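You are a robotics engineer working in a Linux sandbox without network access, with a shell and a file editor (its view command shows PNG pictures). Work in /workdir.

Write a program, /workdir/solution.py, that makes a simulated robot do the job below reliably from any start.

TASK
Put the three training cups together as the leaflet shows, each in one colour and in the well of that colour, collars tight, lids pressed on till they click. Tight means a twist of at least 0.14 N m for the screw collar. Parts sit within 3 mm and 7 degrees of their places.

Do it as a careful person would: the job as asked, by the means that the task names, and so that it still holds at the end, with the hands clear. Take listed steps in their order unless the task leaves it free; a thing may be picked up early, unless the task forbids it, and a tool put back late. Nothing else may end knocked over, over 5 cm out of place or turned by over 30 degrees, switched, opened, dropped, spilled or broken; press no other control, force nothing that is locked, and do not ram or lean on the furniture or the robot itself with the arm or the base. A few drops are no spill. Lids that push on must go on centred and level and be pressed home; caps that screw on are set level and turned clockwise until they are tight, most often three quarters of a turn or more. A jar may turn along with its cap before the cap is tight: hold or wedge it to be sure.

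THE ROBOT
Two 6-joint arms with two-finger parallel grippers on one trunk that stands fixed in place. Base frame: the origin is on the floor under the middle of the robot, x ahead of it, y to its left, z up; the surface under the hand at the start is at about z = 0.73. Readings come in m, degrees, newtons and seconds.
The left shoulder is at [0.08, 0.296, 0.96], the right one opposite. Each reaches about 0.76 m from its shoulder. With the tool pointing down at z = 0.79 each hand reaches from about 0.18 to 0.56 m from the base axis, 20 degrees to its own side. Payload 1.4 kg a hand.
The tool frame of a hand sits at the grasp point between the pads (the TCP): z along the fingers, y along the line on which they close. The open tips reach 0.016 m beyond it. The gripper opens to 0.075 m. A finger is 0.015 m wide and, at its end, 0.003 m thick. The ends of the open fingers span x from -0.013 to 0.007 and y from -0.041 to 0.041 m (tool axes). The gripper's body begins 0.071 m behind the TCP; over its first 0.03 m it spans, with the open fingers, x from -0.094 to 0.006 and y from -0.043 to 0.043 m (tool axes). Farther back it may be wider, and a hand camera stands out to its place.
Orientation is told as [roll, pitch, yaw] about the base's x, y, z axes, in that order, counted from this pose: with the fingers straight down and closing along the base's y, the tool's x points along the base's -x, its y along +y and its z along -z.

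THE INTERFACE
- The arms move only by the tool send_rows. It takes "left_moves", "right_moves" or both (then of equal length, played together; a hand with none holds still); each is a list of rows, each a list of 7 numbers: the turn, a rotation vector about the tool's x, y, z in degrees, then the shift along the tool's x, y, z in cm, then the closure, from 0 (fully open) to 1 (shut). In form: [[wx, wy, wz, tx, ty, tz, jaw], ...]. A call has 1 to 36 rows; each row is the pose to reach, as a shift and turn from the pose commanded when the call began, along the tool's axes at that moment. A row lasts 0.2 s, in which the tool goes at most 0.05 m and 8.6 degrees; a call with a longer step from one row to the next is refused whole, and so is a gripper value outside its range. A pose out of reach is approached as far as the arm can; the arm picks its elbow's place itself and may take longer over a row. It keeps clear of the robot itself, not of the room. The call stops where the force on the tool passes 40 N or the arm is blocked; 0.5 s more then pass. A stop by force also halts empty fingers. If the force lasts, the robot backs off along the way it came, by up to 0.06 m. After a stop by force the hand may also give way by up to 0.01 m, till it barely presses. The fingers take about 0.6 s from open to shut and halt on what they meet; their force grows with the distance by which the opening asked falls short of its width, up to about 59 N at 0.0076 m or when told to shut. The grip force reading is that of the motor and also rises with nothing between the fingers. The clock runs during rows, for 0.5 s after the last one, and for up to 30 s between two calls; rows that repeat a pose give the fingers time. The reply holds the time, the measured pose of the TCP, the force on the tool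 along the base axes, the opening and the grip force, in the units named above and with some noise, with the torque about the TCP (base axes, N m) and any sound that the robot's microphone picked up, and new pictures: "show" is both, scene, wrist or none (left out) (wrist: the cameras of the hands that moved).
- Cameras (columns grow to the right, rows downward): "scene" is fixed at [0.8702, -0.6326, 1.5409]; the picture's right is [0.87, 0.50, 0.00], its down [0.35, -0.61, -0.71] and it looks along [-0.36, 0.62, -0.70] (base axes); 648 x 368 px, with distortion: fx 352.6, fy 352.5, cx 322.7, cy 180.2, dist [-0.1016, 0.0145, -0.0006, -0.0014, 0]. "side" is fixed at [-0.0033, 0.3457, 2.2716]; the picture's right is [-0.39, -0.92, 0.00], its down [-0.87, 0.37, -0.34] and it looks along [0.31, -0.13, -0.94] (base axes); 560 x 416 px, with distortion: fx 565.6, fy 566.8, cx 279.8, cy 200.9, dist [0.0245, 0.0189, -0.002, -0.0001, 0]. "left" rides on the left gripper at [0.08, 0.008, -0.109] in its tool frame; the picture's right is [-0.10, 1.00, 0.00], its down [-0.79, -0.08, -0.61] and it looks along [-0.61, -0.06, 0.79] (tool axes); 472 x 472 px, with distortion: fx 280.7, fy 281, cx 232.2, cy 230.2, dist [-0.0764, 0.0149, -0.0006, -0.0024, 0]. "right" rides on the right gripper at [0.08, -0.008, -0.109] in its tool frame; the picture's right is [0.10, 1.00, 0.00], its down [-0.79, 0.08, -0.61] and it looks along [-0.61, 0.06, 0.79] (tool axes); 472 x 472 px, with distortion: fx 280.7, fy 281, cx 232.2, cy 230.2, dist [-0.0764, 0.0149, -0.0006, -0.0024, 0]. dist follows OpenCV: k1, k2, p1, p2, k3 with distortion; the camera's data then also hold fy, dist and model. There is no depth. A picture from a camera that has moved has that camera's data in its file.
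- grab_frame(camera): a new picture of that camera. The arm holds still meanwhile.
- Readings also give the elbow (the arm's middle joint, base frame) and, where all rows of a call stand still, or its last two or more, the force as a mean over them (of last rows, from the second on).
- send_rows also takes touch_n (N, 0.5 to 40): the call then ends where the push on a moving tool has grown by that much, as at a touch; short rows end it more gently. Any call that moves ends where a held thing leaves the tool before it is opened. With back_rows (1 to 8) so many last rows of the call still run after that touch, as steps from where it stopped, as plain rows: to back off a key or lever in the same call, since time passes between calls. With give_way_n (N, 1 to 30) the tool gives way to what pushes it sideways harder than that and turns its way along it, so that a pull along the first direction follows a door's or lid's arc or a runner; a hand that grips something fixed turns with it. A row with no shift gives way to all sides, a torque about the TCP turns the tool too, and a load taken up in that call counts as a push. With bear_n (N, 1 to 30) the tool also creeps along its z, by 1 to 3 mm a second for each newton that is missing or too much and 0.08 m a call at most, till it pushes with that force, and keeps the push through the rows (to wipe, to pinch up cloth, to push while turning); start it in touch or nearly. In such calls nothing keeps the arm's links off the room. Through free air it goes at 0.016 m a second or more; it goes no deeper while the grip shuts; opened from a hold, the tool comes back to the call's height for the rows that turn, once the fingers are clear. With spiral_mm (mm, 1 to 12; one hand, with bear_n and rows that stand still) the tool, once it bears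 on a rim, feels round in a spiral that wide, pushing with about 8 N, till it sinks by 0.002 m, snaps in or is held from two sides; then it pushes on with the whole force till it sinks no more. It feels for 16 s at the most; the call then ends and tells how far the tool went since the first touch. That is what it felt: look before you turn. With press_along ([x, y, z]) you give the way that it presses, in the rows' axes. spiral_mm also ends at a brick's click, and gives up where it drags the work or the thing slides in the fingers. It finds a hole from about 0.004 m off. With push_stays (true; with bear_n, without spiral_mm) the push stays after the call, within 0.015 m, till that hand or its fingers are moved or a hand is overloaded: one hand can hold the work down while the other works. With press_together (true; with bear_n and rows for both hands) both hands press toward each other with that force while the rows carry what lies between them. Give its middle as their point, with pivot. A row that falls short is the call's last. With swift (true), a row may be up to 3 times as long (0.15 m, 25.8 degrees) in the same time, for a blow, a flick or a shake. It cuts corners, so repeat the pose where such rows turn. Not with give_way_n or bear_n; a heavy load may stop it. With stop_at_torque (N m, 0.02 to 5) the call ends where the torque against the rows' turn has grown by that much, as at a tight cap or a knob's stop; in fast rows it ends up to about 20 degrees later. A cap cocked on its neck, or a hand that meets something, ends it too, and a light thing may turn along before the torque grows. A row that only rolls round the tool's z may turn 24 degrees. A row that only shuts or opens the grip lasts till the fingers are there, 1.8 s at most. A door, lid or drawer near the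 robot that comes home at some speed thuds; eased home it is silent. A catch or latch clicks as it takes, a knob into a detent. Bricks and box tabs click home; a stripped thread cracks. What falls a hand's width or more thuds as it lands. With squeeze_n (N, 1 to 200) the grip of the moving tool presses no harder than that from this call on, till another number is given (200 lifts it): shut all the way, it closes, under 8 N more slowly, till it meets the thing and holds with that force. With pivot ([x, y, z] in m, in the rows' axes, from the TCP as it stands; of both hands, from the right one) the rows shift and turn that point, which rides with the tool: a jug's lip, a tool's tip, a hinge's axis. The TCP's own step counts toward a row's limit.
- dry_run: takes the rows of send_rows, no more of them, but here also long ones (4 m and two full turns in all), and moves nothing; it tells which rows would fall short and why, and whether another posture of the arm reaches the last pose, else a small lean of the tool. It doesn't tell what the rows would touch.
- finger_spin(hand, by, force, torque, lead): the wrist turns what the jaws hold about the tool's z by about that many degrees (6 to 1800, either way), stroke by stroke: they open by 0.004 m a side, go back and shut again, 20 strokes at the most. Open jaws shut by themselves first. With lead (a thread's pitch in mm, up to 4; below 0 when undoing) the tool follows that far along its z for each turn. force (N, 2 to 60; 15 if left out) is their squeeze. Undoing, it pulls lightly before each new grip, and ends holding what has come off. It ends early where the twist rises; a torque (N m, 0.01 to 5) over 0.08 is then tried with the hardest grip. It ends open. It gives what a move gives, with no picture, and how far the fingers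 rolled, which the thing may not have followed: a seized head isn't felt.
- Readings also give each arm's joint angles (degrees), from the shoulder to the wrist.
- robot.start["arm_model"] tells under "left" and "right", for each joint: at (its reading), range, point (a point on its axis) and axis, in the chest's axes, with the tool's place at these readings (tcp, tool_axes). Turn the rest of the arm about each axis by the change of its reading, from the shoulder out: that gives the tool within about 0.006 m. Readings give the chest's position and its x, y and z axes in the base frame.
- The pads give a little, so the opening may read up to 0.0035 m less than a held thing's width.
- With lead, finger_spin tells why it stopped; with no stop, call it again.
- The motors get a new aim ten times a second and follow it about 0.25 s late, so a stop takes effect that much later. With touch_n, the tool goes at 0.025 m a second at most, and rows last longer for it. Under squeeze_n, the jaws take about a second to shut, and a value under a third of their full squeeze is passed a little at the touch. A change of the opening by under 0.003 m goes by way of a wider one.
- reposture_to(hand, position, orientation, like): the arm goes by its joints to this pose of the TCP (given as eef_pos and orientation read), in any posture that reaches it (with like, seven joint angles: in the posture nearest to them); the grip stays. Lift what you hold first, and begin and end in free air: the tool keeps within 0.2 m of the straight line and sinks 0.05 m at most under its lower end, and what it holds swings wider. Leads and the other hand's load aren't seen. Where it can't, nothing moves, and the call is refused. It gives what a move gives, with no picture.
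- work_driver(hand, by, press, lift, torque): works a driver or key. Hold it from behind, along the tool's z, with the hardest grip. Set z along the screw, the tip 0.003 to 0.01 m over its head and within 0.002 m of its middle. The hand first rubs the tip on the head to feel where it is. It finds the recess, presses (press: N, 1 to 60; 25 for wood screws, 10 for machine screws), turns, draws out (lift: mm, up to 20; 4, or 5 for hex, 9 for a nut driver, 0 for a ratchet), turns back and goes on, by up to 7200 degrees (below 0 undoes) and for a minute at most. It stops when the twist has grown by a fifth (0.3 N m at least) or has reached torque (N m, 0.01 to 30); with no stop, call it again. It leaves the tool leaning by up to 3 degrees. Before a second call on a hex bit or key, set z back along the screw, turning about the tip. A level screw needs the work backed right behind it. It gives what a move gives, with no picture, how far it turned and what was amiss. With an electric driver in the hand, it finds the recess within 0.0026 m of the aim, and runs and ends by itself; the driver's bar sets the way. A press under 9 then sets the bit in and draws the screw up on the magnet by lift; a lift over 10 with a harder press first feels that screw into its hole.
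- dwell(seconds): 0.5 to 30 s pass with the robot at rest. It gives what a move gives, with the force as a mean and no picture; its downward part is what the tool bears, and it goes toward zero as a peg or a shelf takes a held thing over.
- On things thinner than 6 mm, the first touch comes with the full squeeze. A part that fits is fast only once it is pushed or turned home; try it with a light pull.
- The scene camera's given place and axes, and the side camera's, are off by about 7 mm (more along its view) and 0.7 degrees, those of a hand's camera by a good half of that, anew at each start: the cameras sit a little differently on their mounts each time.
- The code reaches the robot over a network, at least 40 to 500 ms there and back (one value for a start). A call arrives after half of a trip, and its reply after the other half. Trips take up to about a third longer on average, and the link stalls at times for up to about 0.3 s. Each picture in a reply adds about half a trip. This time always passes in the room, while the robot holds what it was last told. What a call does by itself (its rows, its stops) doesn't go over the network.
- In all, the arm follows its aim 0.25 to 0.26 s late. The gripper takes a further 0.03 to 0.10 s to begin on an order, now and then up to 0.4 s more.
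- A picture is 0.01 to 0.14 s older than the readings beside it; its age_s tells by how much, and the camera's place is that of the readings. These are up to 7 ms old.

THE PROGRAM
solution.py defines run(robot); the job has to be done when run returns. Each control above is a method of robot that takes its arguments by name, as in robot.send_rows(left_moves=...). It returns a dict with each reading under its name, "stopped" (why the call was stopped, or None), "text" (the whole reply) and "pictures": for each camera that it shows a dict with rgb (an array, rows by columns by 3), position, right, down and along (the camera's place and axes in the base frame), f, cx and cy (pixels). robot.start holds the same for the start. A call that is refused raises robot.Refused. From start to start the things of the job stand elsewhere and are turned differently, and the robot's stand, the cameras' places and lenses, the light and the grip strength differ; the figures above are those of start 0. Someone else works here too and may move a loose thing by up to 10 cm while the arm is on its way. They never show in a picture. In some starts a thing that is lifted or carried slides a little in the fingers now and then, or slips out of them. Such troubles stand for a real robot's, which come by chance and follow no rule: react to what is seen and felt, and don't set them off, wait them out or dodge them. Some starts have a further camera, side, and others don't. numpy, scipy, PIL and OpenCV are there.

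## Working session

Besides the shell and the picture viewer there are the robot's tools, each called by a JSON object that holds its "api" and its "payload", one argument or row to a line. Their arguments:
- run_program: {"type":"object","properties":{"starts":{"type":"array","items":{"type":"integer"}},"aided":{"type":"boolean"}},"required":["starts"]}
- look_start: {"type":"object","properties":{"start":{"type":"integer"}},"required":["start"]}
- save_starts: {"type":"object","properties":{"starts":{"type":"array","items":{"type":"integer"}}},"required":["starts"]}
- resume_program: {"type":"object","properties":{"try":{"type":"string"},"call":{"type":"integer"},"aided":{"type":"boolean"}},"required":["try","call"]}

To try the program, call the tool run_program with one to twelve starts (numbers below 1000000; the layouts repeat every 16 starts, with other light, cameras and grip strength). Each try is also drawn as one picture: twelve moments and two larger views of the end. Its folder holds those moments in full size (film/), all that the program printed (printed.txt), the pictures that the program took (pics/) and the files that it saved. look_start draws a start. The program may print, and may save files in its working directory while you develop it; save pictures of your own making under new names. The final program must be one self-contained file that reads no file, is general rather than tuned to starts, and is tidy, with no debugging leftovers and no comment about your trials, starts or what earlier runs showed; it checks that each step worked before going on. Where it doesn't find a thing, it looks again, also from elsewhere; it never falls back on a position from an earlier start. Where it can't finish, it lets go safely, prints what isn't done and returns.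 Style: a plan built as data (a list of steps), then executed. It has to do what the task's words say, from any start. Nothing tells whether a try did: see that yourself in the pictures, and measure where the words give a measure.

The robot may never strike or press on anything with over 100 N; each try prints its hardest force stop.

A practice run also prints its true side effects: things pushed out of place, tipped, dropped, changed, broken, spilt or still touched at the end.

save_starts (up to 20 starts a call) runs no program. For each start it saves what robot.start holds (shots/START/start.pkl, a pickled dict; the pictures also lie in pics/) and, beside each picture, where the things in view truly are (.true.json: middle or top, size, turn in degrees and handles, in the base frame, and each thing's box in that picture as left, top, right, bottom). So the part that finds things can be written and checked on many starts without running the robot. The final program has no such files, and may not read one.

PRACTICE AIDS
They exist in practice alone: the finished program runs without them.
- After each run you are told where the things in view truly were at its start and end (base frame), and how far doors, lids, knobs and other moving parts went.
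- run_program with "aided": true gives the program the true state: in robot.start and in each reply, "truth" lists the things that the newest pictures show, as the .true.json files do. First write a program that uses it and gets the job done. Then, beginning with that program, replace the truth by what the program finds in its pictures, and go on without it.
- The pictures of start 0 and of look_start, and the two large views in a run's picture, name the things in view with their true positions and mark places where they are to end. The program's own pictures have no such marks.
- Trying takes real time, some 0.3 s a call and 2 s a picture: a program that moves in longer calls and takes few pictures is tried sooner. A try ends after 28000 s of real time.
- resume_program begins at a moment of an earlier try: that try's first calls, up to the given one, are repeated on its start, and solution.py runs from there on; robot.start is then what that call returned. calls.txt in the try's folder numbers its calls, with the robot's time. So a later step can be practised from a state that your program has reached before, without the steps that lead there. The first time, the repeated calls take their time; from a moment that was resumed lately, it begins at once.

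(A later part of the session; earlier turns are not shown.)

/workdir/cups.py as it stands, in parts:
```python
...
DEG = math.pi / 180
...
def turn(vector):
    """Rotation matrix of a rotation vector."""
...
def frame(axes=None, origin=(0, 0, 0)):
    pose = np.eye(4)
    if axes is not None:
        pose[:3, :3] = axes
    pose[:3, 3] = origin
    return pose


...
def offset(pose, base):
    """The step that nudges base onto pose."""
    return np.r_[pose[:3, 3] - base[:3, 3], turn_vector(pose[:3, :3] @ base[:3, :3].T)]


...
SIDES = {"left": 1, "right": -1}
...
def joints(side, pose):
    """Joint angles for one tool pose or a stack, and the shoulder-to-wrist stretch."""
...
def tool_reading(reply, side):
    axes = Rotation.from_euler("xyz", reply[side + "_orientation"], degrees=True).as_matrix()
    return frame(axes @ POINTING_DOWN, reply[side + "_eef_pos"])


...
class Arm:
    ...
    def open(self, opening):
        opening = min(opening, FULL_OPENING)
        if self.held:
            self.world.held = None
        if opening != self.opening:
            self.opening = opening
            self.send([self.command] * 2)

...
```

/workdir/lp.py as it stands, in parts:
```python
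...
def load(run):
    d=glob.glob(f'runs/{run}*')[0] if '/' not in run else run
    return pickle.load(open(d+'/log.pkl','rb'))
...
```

{"api": "run_program", "payload": {
  "starts": [0,1,2,3,4,5,6,7,8,9,10,11]
}}

```text
start 0: the program ran to its end; ended at 161 s after 64 calls; force stops 0; side effects: none; picture: runs/020_start0/film.png
truly, at the start (base frame, m): training cup middle [0.405, 0.454, 0.79], turned -77.0 degrees; handle ring middle [0.656, -0.068, 0.764], turned -144.0 degrees; drinking spout middle [0.367, -0.252, 0.749], turned 122.0 degrees; training cup middle [0.343, 0.296, 0.779], turned 71.0 degrees; handle ring middle [0.578, 0.271, 0.77], turned -17.0 degrees; drinking spout middle [0.346, -0.11, 0.749], turned -109.0 degrees; training cup middle [0.532, 0.405, 0.79], turned 134.0 degrees; handle ring middle [0.342, 0.166, 0.759], turned -153.0 degrees; drinking spout middle [0.379, -0.382, 0.754], turned -5.0 degrees; screw collar middle [0.688, -0.251, 0.75], turned -44.0 degrees; cup lid middle [0.595, -0.383, 0.758], turned 44.0 degrees; screw collar middle [0.685, -0.344, 0.751], turned -126.0 degrees; cup lid middle [0.558, -0.097, 0.758], turned 89.0 degrees; screw collar middle [0.484, -0.358, 0.753], turned 65.0 degrees; cup lid middle [0.515, -0.182, 0.758], turned -132.0 degrees; cup holder middle [0.455, 0.04, 0.754], turned -90.0 degrees
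truly, at the end (base frame, m): training cup middle [0.405, 0.454, 0.79], turned -77.0 degrees; handle ring middle [0.656, -0.068, 0.764], turned -144.0 degrees; drinking spout middle [0.367, -0.252, 0.749], turned 122.0 degrees; training cup middle [0.343, 0.296, 0.779], turned 71.0 degrees; handle ring middle [0.578, 0.271, 0.77], turned -17.0 degrees; drinking spout middle [0.346, -0.11, 0.749], turned -109.0 degrees; training cup middle [0.532, 0.405, 0.79], turned 134.0 degrees; handle ring middle [0.342, 0.166, 0.759], turned -153.0 degrees; drinking spout middle [0.379, -0.382, 0.754], turned -5.0 degrees; screw collar middle [0.688, -0.251, 0.75], turned -44.0 degrees; cup lid middle [0.595, -0.383, 0.758], turned 44.0 degrees; screw collar middle [0.685, -0.344, 0.751], turned -126.0 degrees; cup lid middle [0.558, -0.097, 0.758], turned 89.0 degrees; screw collar middle [0.484, -0.358, 0.753], turned 65.0 degrees; cup lid middle [0.515, -0.182, 0.758], turned -132.0 degrees; cup holder middle [0.455, 0.04, 0.754], turned -90.0 degrees

start 1: the program ran to its end; ended at 149 s after 64 calls; force stops 0; side effects: none; picture: runs/020_start1/film.png
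truly, at the start (base frame, m): training cup middle [0.493, 0.282, 0.79], turned -143.0 degrees; handle ring middle [0.59, 0.176, 0.77], turned -114.0 degrees; drinking spout middle [0.343, -0.125, 0.749], turned 169.0 degrees; training cup middle [0.318, 0.346, 0.756], turned -90.0 degrees; handle ring middle [0.6, 0.08, 0.771], turned -90.0 degrees; drinking spout middle [0.656, -0.147, 0.76], turned 121.0 degrees; training cup middle [0.593, 0.275, 0.79], turned -137.0 degrees; handle ring middle [0.651, -0.036, 0.77], turned -19.0 degrees; drinking spout middle [0.48, -0.203, 0.76], turned -140.0 degrees; screw collar middle [0.515, -0.43, 0.753], turned 9.0 degrees; cup lid middle [0.63, -0.226, 0.758], turned -67.0 degrees; screw collar middle [0.612, -0.47, 0.742], turned -19.0 degrees; cup lid middle [0.425, -0.461, 0.753], turned -90.0 degrees; screw collar middle [0.432, -0.31, 0.753], turned -117.0 degrees; cup lid middle [0.35, -0.297, 0.747], turned 108.0 degrees; cup holder middle [0.455, -0.01, 0.754], turned -90.0 degrees
truly, at the end (base frame, m): training cup middle [0.493, 0.282, 0.79], turned -143.0 degrees; handle ring middle [0.59, 0.176, 0.77], turned -114.0 degrees; drinking spout middle [0.343, -0.125, 0.749], turned 169.0 degrees; training cup middle [0.318, 0.346, 0.756], turned -90.0 degrees; handle ring middle [0.6, 0.08, 0.771], turned -90.0 degrees; drinking spout middle [0.656, -0.147, 0.76], turned 121.0 degrees; training cup middle [0.593, 0.275, 0.79], turned -137.0 degrees; handle ring middle [0.651, -0.036, 0.77], turned -19.0 degrees; drinking spout middle [0.48, -0.203, 0.76], turned -140.0 degrees; screw collar middle [0.515, -0.43, 0.753], turned 9.0 degrees; cup lid middle [0.63, -0.226, 0.758], turned -67.0 degrees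; screw collar middle [0.612, -0.47, 0.742], turned -19.0 degrees; cup lid middle [0.425, -0.461, 0.753], turned -90.0 degrees; screw collar middle [0.432, -0.31, 0.753], turned -117.0 degrees; cup lid middle [0.35, -0.297, 0.747], turned 108.0 degrees; cup holder middle [0.455, -0.01, 0.754], turned -90.0 degrees

start 2: the program ran to its end; ended at 153 s after 64 calls; force stops 0; side effects: none; picture: runs/020_start2/film.png
truly, at the start (base frame, m): training cup middle [0.541, 0.331, 0.79], turned -64.0 degrees; handle ring middle [0.683, -0.169, 0.764], turned 74.0 degrees; drinking spout middle [0.474, -0.263, 0.76], turned 121.0 degrees; training cup middle [0.36, 0.141, 0.779], turned -175.0 degrees; handle ring middle [0.591, 0.216, 0.77], turned 104.0 degrees; drinking spout middle [0.464, -0.423, 0.749], turned -101.0 degrees; training cup middle [0.446, 0.459, 0.79], turned 115.0 degrees; handle ring middle [0.6, 0.04, 0.771], turned -90.0 degrees; drinking spout middle [0.664, -0.276, 0.76], turned -131.0 degrees; screw collar middle [0.357, -0.082, 0.742], turned 150.0 degrees; cup lid middle [0.696, -0.359, 0.753], turned -53.0 degrees; screw collar middle [0.382, -0.38, 0.749], turned -135.0 degrees; cup lid middle [0.35, -0.271, 0.747], turned -20.0 degrees; screw collar middle [0.556, -0.424, 0.742], turned 96.0 degrees; cup lid middle [0.552, -0.263, 0.758], turned 93.0 degrees; cup holder middle [0.455, 0.04, 0.754], turned -90.0 degrees
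truly, at the end (base frame, m): training cup middle [0.541, 0.331, 0.79], turned -64.0 degrees; handle ring middle [0.683, -0.169, 0.764], turned 74.0 degrees; drinking spout middle [0.474, -0.263, 0.76], turned 121.0 degrees; training cup middle [0.36, 0.141, 0.779], turned -175.0 degrees; handle ring middle [0.591, 0.216, 0.77], turned 104.0 degrees; drinking spout middle [0.464, -0.423, 0.749], turned -101.0 degrees; training cup middle [0.446, 0.459, 0.79], turned 115.0 degrees; handle ring middle [0.6, 0.04, 0.771], turned -90.0 degrees; drinking spout middle [0.664, -0.276, 0.76], turned -131.0 degrees; screw collar middle [0.357, -0.082, 0.742], turned 150.0 degrees; cup lid middle [0.696, -0.359, 0.753], turned -53.0 degrees; screw collar middle [0.382, -0.38, 0.749], turned -135.0 degrees; cup lid middle [0.35, -0.271, 0.747], turned -20.0 degrees; screw collar middle [0.556, -0.424, 0.742], turned 96.0 degrees; cup lid middle [0.552, -0.263, 0.758], turned 93.0 degrees; cup holder middle [0.455, 0.04, 0.754], turned -90.0 degrees

start 3: the program ran to its end; ended at 171 s after 64 calls; force stops 0; side effects: none; picture: runs/020_start3/film.png
truly, at the start (base frame, m): training cup middle [0.319, 0.412, 0.756], turned -86.0 degrees; handle ring middle [0.6, -0.1, 0.771], turned -90.0 degrees; drinking spout middle [0.371, -0.313, 0.749], turned 56.0 degrees; training cup middle [0.336, 0.209, 0.756], turned 97.0 degrees; handle ring middle [0.612, 0.164, 0.77], turned -105.0 degrees; drinking spout middle [0.375, -0.105, 0.751], turned -171.0 degrees; training cup middle [0.58, 0.329, 0.79], turned 133.0 degrees; handle ring middle [0.6, -0.01, 0.771], turned -90.0 degrees; drinking spout middle [0.344, -0.227, 0.749], turned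 -63.0 degrees; screw collar middle [0.52, -0.206, 0.753], turned 57.0 degrees; cup lid middle [0.637, -0.4, 0.758], turned -147.0 degrees; screw collar middle [0.551, -0.382, 0.753], turned 91.0 degrees; cup lid middle [0.523, -0.476, 0.747], turned 43.0 degrees; screw collar middle [0.695, -0.195, 0.749], turned -173.0 degrees; cup lid middle [0.631, -0.305, 0.758], turned -142.0 degrees; cup holder middle [0.455, -0.01, 0.754], turned -90.0 degrees
truly, at the end (base frame, m): training cup middle [0.319, 0.412, 0.756], turned -86.0 degrees; handle ring middle [0.6, -0.1, 0.771], turned -90.0 degrees; drinking spout middle [0.371, -0.313, 0.749], turned 56.0 degrees; training cup middle [0.336, 0.209, 0.756], turned 97.0 degrees; handle ring middle [0.612, 0.164, 0.77], turned -105.0 degrees; drinking spout middle [0.375, -0.105, 0.751], turned -171.0 degrees; training cup middle [0.58, 0.329, 0.79], turned 133.0 degrees; handle ring middle [0.6, -0.01, 0.771], turned -90.0 degrees; drinking spout middle [0.344, -0.227, 0.749], turned -63.0 degrees; screw collar middle [0.52, -0.206, 0.753], turned 57.0 degrees; cup lid middle [0.637, -0.4, 0.758], turned -147.0 degrees; screw collar middle [0.551, -0.382, 0.753], turned 91.0 degrees; cup lid middle [0.523, -0.476, 0.747], turned 43.0 degrees; screw collar middle [0.695, -0.195, 0.749], turned -173.0 degrees; cup lid middle [0.631, -0.305, 0.758], turned -142.0 degrees; cup holder middle [0.455, -0.01, 0.754], turned -90.0 degrees

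start 4: the program ran to its end; ended at 159 s after 64 calls; force stops 0; side effects: none; picture: runs/020_start4/film.png
truly, at the start (base frame, m): training cup middle [0.598, 0.347, 0.79], turned -174.0 degrees; handle ring middle [0.6, -0.05, 0.771], turned -90.0 degrees; drinking spout middle [0.588, -0.404, 0.755], turned -9.0 degrees; training cup middle [0.509, 0.408, 0.79], turned -79.0 degrees; handle ring middle [0.59, 0.193, 0.77], turned -70.0 degrees; drinking spout middle [0.591, -0.289, 0.76], turned 77.0 degrees; training cup middle [0.34, 0.232, 0.779], turned 58.0 degrees; handle ring middle [0.677, 0.068, 0.748], turned -108.0 degrees; drinking spout middle [0.66, -0.364, 0.76], turned 160.0 degrees; screw collar middle [0.503, -0.425, 0.742], turned 33.0 degrees; cup lid middle [0.365, -0.213, 0.747], turned 38.0 degrees; screw collar middle [0.53, -0.184, 0.753], turned -88.0 degrees; cup lid middle [0.474, -0.339, 0.758], turned -55.0 degrees; screw collar middle [0.348, -0.034, 0.742], turned 150.0 degrees; cup lid middle [0.653, -0.141, 0.758], turned 41.0 degrees; cup holder middle [0.455, 0.04, 0.754], turned -90.0 degrees
truly, at the end (base frame, m): training cup middle [0.598, 0.347, 0.79], turned -174.0 degrees; handle ring middle [0.6, -0.05, 0.771], turned -90.0 degrees; drinking spout middle [0.588, -0.404, 0.755], turned -9.0 degrees; training cup middle [0.509, 0.408, 0.79], turned -79.0 degrees; handle ring middle [0.59, 0.193, 0.77], turned -70.0 degrees; drinking spout middle [0.591, -0.289, 0.76], turned 77.0 degrees; training cup middle [0.34, 0.232, 0.779], turned 58.0 degrees; handle ring middle [0.677, 0.068, 0.748], turned -108.0 degrees; drinking spout middle [0.66, -0.364, 0.76], turned 160.0 degrees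; screw collar middle [0.503, -0.425, 0.742], turned 33.0 degrees; cup lid middle [0.365, -0.213, 0.747], turned 38.0 degrees; screw collar middle [0.53, -0.184, 0.753], turned -88.0 degrees; cup lid middle [0.474, -0.339, 0.758], turned -55.0 degrees; screw collar middle [0.348, -0.034, 0.742], turned 150.0 degrees; cup lid middle [0.653, -0.141, 0.758], turned 41.0 degrees; cup holder middle [0.455, 0.04, 0.754], turned -90.0 degrees

start 5: the program ran to its end; ended at 177 s after 64 calls; force stops 0; side effects: none; picture: runs/020_start5/film.png
truly, at the start (base frame, m): training cup middle [0.329, 0.191, 0.756], turned 91.0 degrees; handle ring middle [0.484, -0.343, 0.77], turned 121.0 degrees; drinking spout middle [0.352, -0.027, 0.749], turned -104.0 degrees; training cup middle [0.594, 0.114, 0.79], turned 150.0 degrees; handle ring middle [0.6, 0.03, 0.771], turned -90.0 degrees; drinking spout middle [0.343, -0.429, 0.749], turned -4.0 degrees; training cup middle [0.519, 0.265, 0.79], turned -90.0 degrees; handle ring middle [0.6, -0.06, 0.771], turned -90.0 degrees; drinking spout middle [0.616, -0.341, 0.76], turned -52.0 degrees; screw collar middle [0.352, -0.325, 0.742], turned -99.0 degrees; cup lid middle [0.416, -0.506, 0.754], turned 6.0 degrees; screw collar middle [0.335, -0.156, 0.742], turned -170.0 degrees; cup lid middle [0.684, -0.264, 0.756], turned -123.0 degrees; screw collar middle [0.52, -0.524, 0.742], turned 66.0 degrees; cup lid middle [0.608, -0.521, 0.747], turned 177.0 degrees; cup holder middle [0.455, -0.06, 0.754], turned -90.0 degrees
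truly, at the end (base frame, m): training cup middle [0.329, 0.191, 0.756], turned 91.0 degrees; handle ring middle [0.484, -0.343, 0.77], turned 121.0 degrees; drinking spout middle [0.352, -0.027, 0.749], turned -104.0 degrees; training cup middle [0.594, 0.114, 0.79], turned 150.0 degrees; handle ring middle [0.6, 0.03, 0.771], turned -90.0 degrees; drinking spout middle [0.343, -0.429, 0.749], turned -4.0 degrees; training cup middle [0.519, 0.265, 0.79], turned -90.0 degrees; handle ring middle [0.6, -0.06, 0.771], turned -90.0 degrees; drinking spout middle [0.616, -0.341, 0.76], turned -52.0 degrees; screw collar middle [0.352, -0.325, 0.742], turned -99.0 degrees; cup lid middle [0.416, -0.506, 0.754], turned 6.0 degrees; screw collar middle [0.335, -0.156, 0.742], turned -170.0 degrees; cup lid middle [0.684, -0.264, 0.756], turned -123.0 degrees; screw collar middle [0.52, -0.524, 0.742], turned 66.0 degrees; cup lid middle [0.608, -0.521, 0.747], turned 177.0 degrees; cup holder middle [0.455, -0.06, 0.754], turned -90.0 degrees

start 6: the program ran to its end; ended at 159 s after 64 calls; force stops 0; side effects: none; picture: runs/020_start6/film.png
truly, at the start (base frame, m): training cup middle [0.347, 0.139, 0.779], turned -91.0 degrees; handle ring middle [0.363, -0.242, 0.759], turned 6.0 degrees; drinking spout middle [0.362, -0.028, 0.749], turned 1.0 degrees; training cup middle [0.549, 0.29, 0.79], turned -3.0 degrees; handle ring middle [0.653, 0.091, 0.764], turned -39.0 degrees; drinking spout middle [0.695, -0.151, 0.751], turned -147.0 degrees; training cup middle [0.526, 0.196, 0.79], turned -127.0 degrees; handle ring middle [0.6, -0.06, 0.771], turned -90.0 degrees; drinking spout middle [0.594, -0.509, 0.754], turned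 -76.0 degrees; screw collar middle [0.356, -0.431, 0.742], turned 110.0 degrees; cup lid middle [0.661, -0.261, 0.758], turned 115.0 degrees; screw collar middle [0.687, -0.393, 0.75], turned 134.0 degrees; cup lid middle [0.605, -0.344, 0.758], turned -88.0 degrees; screw collar middle [0.546, -0.248, 0.753], turned -177.0 degrees; cup lid middle [0.509, -0.515, 0.747], turned 150.0 degrees; cup holder middle [0.455, -0.06, 0.754], turned -90.0 degrees
truly, at the end (base frame, m): training cup middle [0.347, 0.139, 0.779], turned -91.0 degrees; handle ring middle [0.363, -0.242, 0.759], turned 6.0 degrees; drinking spout middle [0.362, -0.028, 0.749], turned 1.0 degrees; training cup middle [0.549, 0.29, 0.79], turned -3.0 degrees; handle ring middle [0.653, 0.091, 0.764], turned -39.0 degrees; drinking spout middle [0.695, -0.151, 0.751], turned -147.0 degrees; training cup middle [0.526, 0.196, 0.79], turned -127.0 degrees; handle ring middle [0.6, -0.06, 0.771], turned -90.0 degrees; drinking spout middle [0.594, -0.509, 0.754], turned -76.0 degrees; screw collar middle [0.356, -0.431, 0.742], turned 110.0 degrees; cup lid middle [0.661, -0.261, 0.758], turned 115.0 degrees; screw collar middle [0.687, -0.393, 0.75], turned 134.0 degrees; cup lid middle [0.605, -0.344, 0.758], turned -88.0 degrees; screw collar middle [0.546, -0.248, 0.753], turned -177.0 degrees; cup lid middle [0.509, -0.515, 0.747], turned 150.0 degrees; cup holder middle [0.455, -0.06, 0.754], turned -90.0 degrees

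start 7: the program ran to its end; ended at 149 s after 64 calls; force stops 0; side effects: none; picture: runs/020_start7/film.png
truly, at the start (base frame, m): training cup middle [0.604, 0.308, 0.79], turned -16.0 degrees; handle ring middle [0.639, -0.108, 0.764], turned -90.0 degrees; drinking spout middle [0.346, -0.299, 0.749], turned -167.0 degrees; training cup middle [0.545, 0.226, 0.79], turned 86.0 degrees; handle ring middle [0.436, 0.287, 0.752], turned 64.0 degrees; drinking spout middle [0.358, -0.224, 0.749], turned -168.0 degrees; training cup middle [0.495, 0.465, 0.79], turned 74.0 degrees; handle ring middle [0.649, 0.071, 0.77], turned -168.0 degrees; drinking spout middle [0.527, -0.153, 0.76], turned -154.0 degrees; screw collar middle [0.355, -0.075, 0.742], turned -104.0 degrees; cup lid middle [0.607, -0.235, 0.758], turned -11.0 degrees; screw collar middle [0.502, -0.232, 0.753], turned -74.0 degrees; cup lid middle [0.696, -0.191, 0.753], turned 96.0 degrees; screw collar middle [0.456, -0.425, 0.742], turned 141.0 degrees; cup lid middle [0.696, -0.293, 0.753], turned 161.0 degrees; cup holder middle [0.455, 0.04, 0.754], turned -90.0 degrees
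truly, at the end (base frame, m): training cup middle [0.604, 0.308, 0.79], turned -16.0 degrees; handle ring middle [0.639, -0.108, 0.764], turned -90.0 degrees; drinking spout middle [0.346, -0.299, 0.749], turned -167.0 degrees; training cup middle [0.545, 0.226, 0.79], turned 86.0 degrees; handle ring middle [0.436, 0.287, 0.752], turned 64.0 degrees; drinking spout middle [0.358, -0.224, 0.749], turned -168.0 degrees; training cup middle [0.495, 0.465, 0.79], turned 74.0 degrees; handle ring middle [0.649, 0.071, 0.77], turned -168.0 degrees; drinking spout middle [0.527, -0.153, 0.76], turned -154.0 degrees; screw collar middle [0.355, -0.075, 0.742], turned -104.0 degrees; cup lid middle [0.607, -0.235, 0.758], turned -11.0 degrees; screw collar middle [0.502, -0.232, 0.753], turned -74.0 degrees; cup lid middle [0.696, -0.191, 0.753], turned 96.0 degrees; screw collar middle [0.456, -0.425, 0.742], turned 141.0 degrees; cup lid middle [0.696, -0.293, 0.753], turned 161.0 degrees; cup holder middle [0.455, 0.04, 0.754], turned -90.0 degrees

start 8: the program ran to its end; ended at 152 s after 64 calls; force stops 0; side effects: none; picture: runs/020_start8/film.png
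truly, at the start (base frame, m): training cup middle [0.328, 0.413, 0.756], turned -99.0 degrees; handle ring middle [0.6, -0.05, 0.771], turned -90.0 degrees; drinking spout middle [0.361, 0.04, 0.749], turned -98.0 degrees; training cup middle [0.509, 0.24, 0.79], turned -102.0 degrees; handle ring middle [0.656, 0.23, 0.77], turned 3.0 degrees; drinking spout middle [0.573, -0.33, 0.76], turned 49.0 degrees; training cup middle [0.556, 0.365, 0.79], turned -136.0 degrees; handle ring middle [0.6, 0.04, 0.771], turned -90.0 degrees; drinking spout middle [0.377, -0.325, 0.754], turned -100.0 degrees; screw collar middle [0.427, -0.412, 0.748], turned 106.0 degrees; cup lid middle [0.588, -0.409, 0.754], turned 84.0 degrees; screw collar middle [0.699, -0.271, 0.748], turned 93.0 degrees; cup lid middle [0.489, -0.155, 0.758], turned 169.0 degrees; screw collar middle [0.669, -0.155, 0.753], turned 126.0 degrees; cup lid middle [0.576, -0.192, 0.758], turned -65.0 degrees; cup holder middle [0.455, 0.04, 0.754], turned -90.0 degrees
truly, at the end (base frame, m): training cup middle [0.328, 0.413, 0.756], turned -99.0 degrees; handle ring middle [0.6, -0.05, 0.771], turned -90.0 degrees; drinking spout middle [0.361, 0.04, 0.749], turned -98.0 degrees; training cup middle [0.509, 0.24, 0.79], turned -102.0 degrees; handle ring middle [0.656, 0.23, 0.77], turned 3.0 degrees; drinking spout middle [0.573, -0.33, 0.76], turned 49.0 degrees; training cup middle [0.556, 0.365, 0.79], turned -136.0 degrees; handle ring middle [0.6, 0.04, 0.771], turned -90.0 degrees; drinking spout middle [0.377, -0.325, 0.754], turned -100.0 degrees; screw collar middle [0.427, -0.412, 0.748], turned 106.0 degrees; cup lid middle [0.588, -0.409, 0.754], turned 84.0 degrees; screw collar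 middle [0.699, -0.271, 0.748], turned 93.0 degrees; cup lid middle [0.489, -0.155, 0.758], turned 169.0 degrees; screw collar middle [0.669, -0.155, 0.753], turned 126.0 degrees; cup lid middle [0.576, -0.192, 0.758], turned -65.0 degrees; cup holder middle [0.455, 0.04, 0.754], turned -90.0 degrees

start 9: the program ran to its end; ended at 153 s after 64 calls; force stops 0; side effects: none; picture: runs/020_start9/film.png
truly, at the start (base frame, m): training cup middle [0.539, 0.527, 0.79], turned -161.0 degrees; handle ring middle [0.658, 0.042, 0.764], turned 139.0 degrees; drinking spout middle [0.434, -0.151, 0.76], turned -69.0 degrees; training cup middle [0.366, 0.412, 0.779], turned 32.0 degrees; handle ring middle [0.645, 0.298, 0.752], turned 152.0 degrees; drinking spout middle [0.365, -0.034, 0.749], turned 71.0 degrees; training cup middle [0.537, 0.34, 0.79], turned -70.0 degrees; handle ring middle [0.341, 0.23, 0.759], turned 171.0 degrees; drinking spout middle [0.644, -0.246, 0.76], turned -149.0 degrees; screw collar middle [0.521, -0.316, 0.748], turned 145.0 degrees; cup lid middle [0.535, -0.159, 0.758], turned 99.0 degrees; screw collar middle [0.4, -0.266, 0.753], turned -116.0 degrees; cup lid middle [0.653, -0.106, 0.758], turned 114.0 degrees; screw collar middle [0.515, -0.075, 0.753], turned 180.0 degrees; cup lid middle [0.348, -0.169, 0.747], turned -170.0 degrees; cup holder middle [0.455, 0.14, 0.754], turned -90.0 degrees
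truly, at the end (base frame, m): training cup middle [0.539, 0.527, 0.79], turned -161.0 degrees; handle ring middle [0.658, 0.042, 0.764], turned 139.0 degrees; drinking spout middle [0.434, -0.151, 0.76], turned -69.0 degrees; training cup middle [0.366, 0.412, 0.779], turned 32.0 degrees; handle ring middle [0.645, 0.298, 0.752], turned 152.0 degrees; drinking spout middle [0.365, -0.034, 0.749], turned 71.0 degrees; training cup middle [0.537, 0.34, 0.79], turned -70.0 degrees; handle ring middle [0.341, 0.23, 0.759], turned 171.0 degrees; drinking spout middle [0.644, -0.246, 0.76], turned -149.0 degrees; screw collar middle [0.521, -0.316, 0.748], turned 145.0 degrees; cup lid middle [0.535, -0.159, 0.758], turned 99.0 degrees; screw collar middle [0.4, -0.266, 0.753], turned -116.0 degrees; cup lid middle [0.653, -0.106, 0.758], turned 114.0 degrees; screw collar middle [0.515, -0.075, 0.753], turned 180.0 degrees; cup lid middle [0.348, -0.169, 0.747], turned -170.0 degrees; cup holder middle [0.455, 0.14, 0.754], turned -90.0 degrees

start 10: the program ran to its end; ended at 151 s after 64 calls; force stops 0; side effects: none; picture: runs/020_start10/film.png
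truly, at the start (base frame, m): training cup middle [0.681, 0.273, 0.79], turned 173.0 degrees; handle ring middle [0.656, -0.02, 0.756], turned 80.0 degrees; drinking spout middle [0.409, -0.004, 0.749], turned -19.0 degrees; training cup middle [0.387, 0.182, 0.779], turned -55.0 degrees; handle ring middle [0.61, 0.453, 0.77], turned 123.0 degrees; drinking spout middle [0.605, -0.103, 0.76], turned -162.0 degrees; training cup middle [0.403, 0.322, 0.779], turned 67.0 degrees; handle ring middle [0.592, 0.155, 0.756], turned -162.0 degrees; drinking spout middle [0.4, -0.098, 0.749], turned -77.0 degrees; screw collar middle [0.561, -0.216, 0.753], turned 126.0 degrees; cup lid middle [0.528, -0.316, 0.747], turned 68.0 degrees; screw collar middle [0.61, -0.311, 0.749], turned -148.0 degrees; cup lid middle [0.41, -0.211, 0.747], turned -58.0 degrees; screw collar middle [0.507, -0.067, 0.753], turned 143.0 degrees; cup lid middle [0.668, -0.224, 0.758], turned -81.0 degrees; cup holder middle [0.505, 0.14, 0.754], turned -90.0 degrees
truly, at the end (base frame, m): training cup middle [0.681, 0.273, 0.79], turned 173.0 degrees; handle ring middle [0.656, -0.02, 0.756], turned 80.0 degrees; drinking spout middle [0.409, -0.004, 0.749], turned -19.0 degrees; training cup middle [0.387, 0.182, 0.779], turned -55.0 degrees; handle ring middle [0.61, 0.453, 0.77], turned 123.0 degrees; drinking spout middle [0.605, -0.103, 0.76], turned -162.0 degrees; training cup middle [0.403, 0.322, 0.779], turned 67.0 degrees; handle ring middle [0.592, 0.155, 0.756], turned -162.0 degrees; drinking spout middle [0.4, -0.098, 0.749], turned -77.0 degrees; screw collar middle [0.561, -0.216, 0.753], turned 126.0 degrees; cup lid middle [0.528, -0.316, 0.747], turned 68.0 degrees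; screw collar middle [0.61, -0.311, 0.749], turned -148.0 degrees; cup lid middle [0.41, -0.211, 0.747], turned -58.0 degrees; screw collar middle [0.507, -0.067, 0.753], turned 143.0 degrees; cup lid middle [0.668, -0.224, 0.758], turned -81.0 degrees; cup holder middle [0.505, 0.14, 0.754], turned -90.0 degrees

start 11: the program ran to its end; ended at 174 s after 64 calls; force stops 0; side effects: none; picture: runs/020_start11/film.png
truly, at the start (base frame, m): training cup middle [0.57, 0.272, 0.79], turned 5.0 degrees; handle ring middle [0.6, 0.0, 0.771], turned -90.0 degrees; drinking spout middle [0.519, -0.36, 0.751], turned 170.0 degrees; training cup middle [0.531, 0.47, 0.79], turned -127.0 degrees; handle ring middle [0.6, 0.18, 0.771], turned -90.0 degrees; drinking spout middle [0.62, -0.367, 0.749], turned 62.0 degrees; training cup middle [0.487, 0.308, 0.79], turned -33.0 degrees; handle ring middle [0.6, 0.09, 0.771], turned -90.0 degrees; drinking spout middle [0.35, -0.3, 0.749], turned 63.0 degrees; screw collar middle [0.499, -0.273, 0.753], turned -79.0 degrees; cup lid middle [0.685, -0.241, 0.756], turned -92.0 degrees; screw collar middle [0.687, -0.128, 0.75], turned 72.0 degrees; cup lid middle [0.376, -0.19, 0.754], turned -127.0 degrees; screw collar middle [0.353, -0.094, 0.742], turned 128.0 degrees; cup lid middle [0.519, -0.185, 0.758], turned -29.0 degrees; cup holder middle [0.455, 0.09, 0.754], turned -90.0 degrees
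truly, at the end (base frame, m): training cup middle [0.57, 0.272, 0.79], turned 5.0 degrees; handle ring middle [0.6, 0.0, 0.771], turned -90.0 degrees; drinking spout middle [0.519, -0.36, 0.751], turned 170.0 degrees; training cup middle [0.531, 0.47, 0.79], turned -127.0 degrees; handle ring middle [0.6, 0.18, 0.771], turned -90.0 degrees; drinking spout middle [0.62, -0.367, 0.749], turned 62.0 degrees; training cup middle [0.487, 0.308, 0.79], turned -33.0 degrees; handle ring middle [0.6, 0.09, 0.771], turned -90.0 degrees; drinking spout middle [0.35, -0.3, 0.749], turned 63.0 degrees; screw collar middle [0.499, -0.273, 0.753], turned -79.0 degrees; cup lid middle [0.685, -0.241, 0.756], turned -92.0 degrees; screw collar middle [0.687, -0.128, 0.75], turned 72.0 degrees; cup lid middle [0.376, -0.19, 0.754], turned -127.0 degrees; screw collar middle [0.353, -0.094, 0.742], turned 128.0 degrees; cup lid middle [0.519, -0.185, 0.758], turned -29.0 degrees; cup holder middle [0.455, 0.09, 0.754], turned -90.0 degrees
```

```bash
cd /workdir && cat > f1.py <<'E'
import pickle,glob,numpy as np,sys
np.set_printoptions(precision=2,suppress=True,linewidth=200)
D=[pickle.load(open(f,'rb')) for f in sorted(glob.glob(f'runs/{sys.argv[1]}_*/fine.pk'))]
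print([(round(d[1]),round(d[2])) for d in D])
for n in dict.fromkeys(o[0] for o in D[0][0]):
    E=np.array([[o[1] for o in d[0] if o[0]==n] for d in D])*1000;Q=np.degrees([[o[2] for o in d[0] if o[0]==n] for d in D])
    print(n.ljust(10),'mean',E.mean((0,1))[:3],'between',E.mean(1).std(0)[:3],'within',np.sqrt(E.var(1,ddof=1).mean(0))[:3],'q mean',Q.mean((0,1)),'q within',np.sqrt(Q.var(1,ddof=1).mean(0)))
E
python3 f1.py 020
```

```text
[(155, 161), (183, 149), (162, 151), (211, 174), (151, 153), (160, 171), (181, 159), (205, 177), (151, 159), (173, 149), (183, 152), (176, 153)]
lin12      mean [-1.21  0.54 -0.83] between [0.17 0.22 0.28] within [0.53 0.47 1.01] q mean [ 0.   -0.07  0.27  0.03 -0.02 -0.02] q within [0.06 0.15 0.19 0.16 0.08 0.11]
lin7       mean [-1.12  0.42 -1.51] between [0.26 0.16 0.23] within [0.62 0.46 1.11] q mean [ 0.02  0.01  0.28 -0.03  0.01  0.01] q within [0.07 0.2  0.21 0.16 0.11 0.11]
lin12x1.6  mean [-1.22  0.56 -0.91] between [0.2  0.27 0.27] within [0.58 0.44 0.79] q mean [ 0.   -0.08  0.29  0.   -0.01 -0.01] q within [0.06 0.16 0.23 0.18 0.09 0.12]
lin7x1.6   mean [-1.2   0.49 -1.21] between [0.34 0.26 0.37] within [0.63 0.54 1.06] q mean [ 0.01 -0.06  0.34 -0.06 -0.02 -0.02] q within [0.06 0.17 0.21 0.16 0.09 0.1 ]
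kick       mean [-0.3   1.32  2.36] between [0.32 0.27 0.37] within [0.68 0.55 0.84] q mean [-0.12 -0.52  0.29 -0.04  0.03 -0.06] q within [0.07 0.18 0.27 0.19 0.12 0.12]
slow       mean [-1.07  0.39 -1.  ] between [0.28 0.28 0.34] within [0.65 0.58 1.28] q mean [-0.   -0.1   0.36 -0.11 -0.07 -0.06] q within [0.08 0.15 0.21 0.19 0.12 0.12]
const1     mean [-1.32  0.37 -1.74] between [0.22 0.34 0.31] within [0.71 0.51 0.91] q mean [ 0.03 -0.02  0.37 -0.08 -0.   -0.  ] q within [0.08 0.17 0.23 0.2  0.13 0.12]
const.6    mean [-1.22  0.58 -1.47] between [0.15 0.18 0.15] within [0.65 0.65 1.53] q mean [ 0.01 -0.04  0.36 -0.08  0.02  0.02] q within [0.08 0.25 0.24 0.18 0.11 0.11]
side       mean [-0.69  0.78  1.38] between [0.18 0.24 0.3 ] within [0.53 0.49 0.73] q mean [-0.07 -0.45  0.41 -0.15 -0.08 -0.1 ] q within [0.08 0.19 0.28 0.22 0.14 0.13]
```

```bash
cd /workdir && cat > rl.py <<'E'
import pickle,glob,numpy as np,sys
from cups import *
np.set_printoptions(precision=2,suppress=True,linewidth=200)
def rundir(run): return glob.glob(f'runs/{run}')[0] if glob.glob(f'runs/{run}') else glob.glob(f'runs/{run}*')[0]
def calls(run):
    f=open(rundir(run)+'/log.pk','rb');L=[]
    while True:
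        try: L.append(pickle.load(f))
        except EOFError: return L
E
cat > f2.py <<'E'
from rl import *
L=calls('019');st=pickle.load(open('shots/0/start.pkl','rb'));cmd={s:tool_reading(st,s) for s in SIDES}
for n,k,r in L:
    for s in SIDES:
        if s+'_moves' in k:
            R=np.array(k[s+'_moves']);Ms=[cmd[s]@frame(turn(w[:3]*DEG),w[3:6]/100) for w in R];cmd[s]=Ms[-1]
            q=joints(s,np.array(Ms))[0]/DEG
            if len(R)>12 and abs(q[-2,1]-q[-1,1])>.1 and abs(q[-3,1]-q[-1,1])<.4:
                print(n,len(R),'par',np.sign(q[-2,1]-q[-1,1]),joints(s,tool_reading(r,s))[0]/DEG-q[-1],offset(tool_reading(r,s),cmd[s])[:3]*1000,r[s+'_gripper_width'])
E
python3 f2.py
```

```text
28 20 par 1.0 [ 0.07 -0.14  0.27  0.18  0.12 -0.18] [-2.04 -0.9  -0.46] 0.0749
30 15 par -1.0 [0.03 0.05 0.05 0.19 0.09 0.04] [-1.16 -0.49 -0.67] 0.0749
32 18 par 1.0 [-0.14  0.05  0.25  0.05 -0.01 -0.03] [-2.16 -0.02 -1.55] 0.0506
36 16 par 1.0 [-0.11  0.21  0.29  0.13 -0.02 -0.16] [-2.14  1.93 -2.98] 0.0506
37 14 par 1.0 [ 0.05  0.24 -0.02  0.17  0.05  0.2 ] [-1.11  0.09 -1.79] 0.0506
38 14 par 1.0 [ 0.05  0.26  0.11 -0.09 -0.06 -0.06] [-1.   -0.13 -2.34] 0.0506
39 14 par 1.0 [ 0.    0.28  0.23  0.14 -0.07 -0.1 ] [-2.4   0.88 -3.21] 0.0506
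40 14 par 1.0 [ 0.02  0.27 -0.06  0.34 -0.   -0.05] [-1.5   0.52 -1.92] 0.0506
42 15 par -1.0 [-0.06 -0.13  0.5   0.02  0.07  0.14] [-2.43  1.66 -1.51] 0.0506
43 15 par -1.0 [-0.08 -0.04  0.18  0.25 -0.07  0.03] [-1.77  1.13 -0.78] 0.0506
45 21 par -1.0 [-0.05  0.13  0.38 -0.16  0.03 -0.04] [-1.46  1.12 -2.66] 0.0647
50 20 par 1.0 [ 0.05 -0.04  0.36 -0.12 -0.02 -0.01] [-1.97 -0.31 -1.18] 0.0748
52 15 par -1.0 [ 0.04 -0.09  0.13  0.07  0.11  0.07] [-1.02  0.11 -0.18] 0.0748
53 14 par 1.0 [-0.09  0.02  0.12 -0.05  0.07 -0.12] [-0.66  0.75 -0.5 ] 0.0748
55 18 par 1.0 [ 0.    0.16  0.14  0.13  0.15 -0.05] [-1.85  0.49 -1.46] 0.0508
59 16 par 1.0 [ 0.15  0.2   0.36  0.03  0.05 -0.14] [-2.64  0.59 -3.47] 0.0508
60 14 par 1.0 [-0.02  0.3   0.18  0.28 -0.1  -0.21] [-2.23  1.6  -3.57] 0.0508
61 14 par 1.0 [-0.06  0.26  0.09  0.38 -0.07 -0.07] [-1.93  1.75 -2.89] 0.0508
62 14 par 1.0 [-0.09 -0.06  0.44  0.11  0.04 -0.01] [-1.79  2.3  -1.86] 0.0508
63 14 par 1.0 [ 0.04 -0.1   0.19  0.16 -0.14 -0.08] [-1.66  0.27 -0.33] 0.0508
65 15 par -1.0 [-0.11  0.07  0.06  0.46 -0.05 -0.08] [-1.53  2.02 -1.32] 0.0508
66 14 par 1.0 [ 0.04  0.08  0.2   0.33 -0.07  0.  ] [-2.5   1.05 -1.97] 0.0508
67 14 par 1.0 [ 0.04  0.04  0.26  0.4   0.1  -0.01] [-2.62  1.75 -2.  ] 0.0508
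68 14 par 1.0 [-0.11 -0.04  0.2   0.28 -0.06  0.01] [-1.4   1.84 -0.99] 0.0508
69 14 par 1.0 [-0.07  0.02  0.14  0.37 -0.03  0.06] [-1.7   1.67 -1.2 ] 0.0508
71 15 par -1.0 [-0.04  0.06  0.14  0.15 -0.19 -0.  ] [-1.4   0.72 -1.33] 0.0508
72 15 par -1.0 [-0.05  0.1   0.16  0.21 -0.08 -0.19] [-1.5   1.39 -1.76] 0.0508
74 21 par -1.0 [ 0.01  0.16  0.11  0.11  0.17 -0.04] [-0.81  1.12 -1.9 ] 0.0648
79 20 par 1.0 [ 0.07 -0.15  0.06  0.31  0.13 -0.04] [-1.17 -0.43  0.53] 0.0749
81 15 par -1.0 [-0.07 -0.07 -0.06  0.33  0.08  0.05] [-0.97  0.58  0.44] 0.0749
82 14 par 1.0 [ 0.01  0.05  0.18  0.05  0.17 -0.01] [-1.47  0.11 -1.4 ] 0.0749
84 18 par 1.0 [-0.09  0.39 -0.07  0.55  0.04 -0.09] [-2.8   0.33 -3.5 ] 0.0508
88 16 par 1.0 [-0.03 -0.14  0.07  0.34 -0.02 -0.18] [-0.83  1.2   0.48] 0.0508
89 14 par 1.0 [ 0.02  0.33 -0.16  0.57 -0.12 -0.08] [-1.93  1.1  -2.86] 0.0508
90 14 par 1.0 [-0.06  0.01  0.43  0.17  0.11  0.09] [-1.56  2.61 -2.72] 0.0508
91 14 par 1.0 [ 0.02 -0.    0.09  0.16 -0.06  0.02] [-1.06  0.48 -0.67] 0.0508
92 14 par 1.0 [-0.1   0.13  0.55  0.26 -0.02  0.14] [-2.56  3.35 -4.59] 0.0508
94 15 par -1.0 [-0.1   0.15 -0.07  0.52  0.04 -0.03] [-0.8   2.15 -1.71] 0.0508
95 14 par 1.0 [0.07 0.1  0.17 0.46 0.17 0.05] [-2.26  1.85 -2.53] 0.0508
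96 14 par 1.0 [ 0.01  0.31  0.03  0.26 -0.01 -0.06] [-1.43  1.12 -3.34] 0.0508
97 14 par 1.0 [-0.09  0.21  0.58 -0.05 -0.03 -0.03] [-1.85  2.68 -5.11] 0.0508
98 14 par 1.0 [-0.05 -0.01  0.12  0.3  -0.06 -0.11] [-1.01  1.49 -0.95] 0.0508
100 14 par 1.0 [-0.03  0.    0.01  0.25  0.03 -0.02] [-0.51  0.99 -0.4 ] 0.0508
101 14 par 1.0 [-0.02  0.37 -0.07  0.51 -0.08 -0.19] [-1.74  1.73 -3.6 ] 0.0508
102 14 par 1.0 [-0.06  0.17  0.31  0.1  -0.15 -0.05] [-1.57  1.71 -3.38] 0.0508
103 14 par 1.0 [ 0.01  0.25  0.17  0.11  0.05 -0.08] [-1.28  1.29 -3.36] 0.0508
105 15 par -1.0 [-0.05  0.41 -0.02  0.25 -0.09 -0.04] [-1.15  1.42 -3.95] 0.0508
106 15 par -1.0 [-0.05  0.18  0.17  0.21 -0.18 -0.21] [-1.54  1.51 -2.79] 0.0508
108 21 par -1.0 [-0.06 -0.15  0.45 -0.05 -0.12  0.09] [-1.28  1.31 -1.18] 0.0652
```

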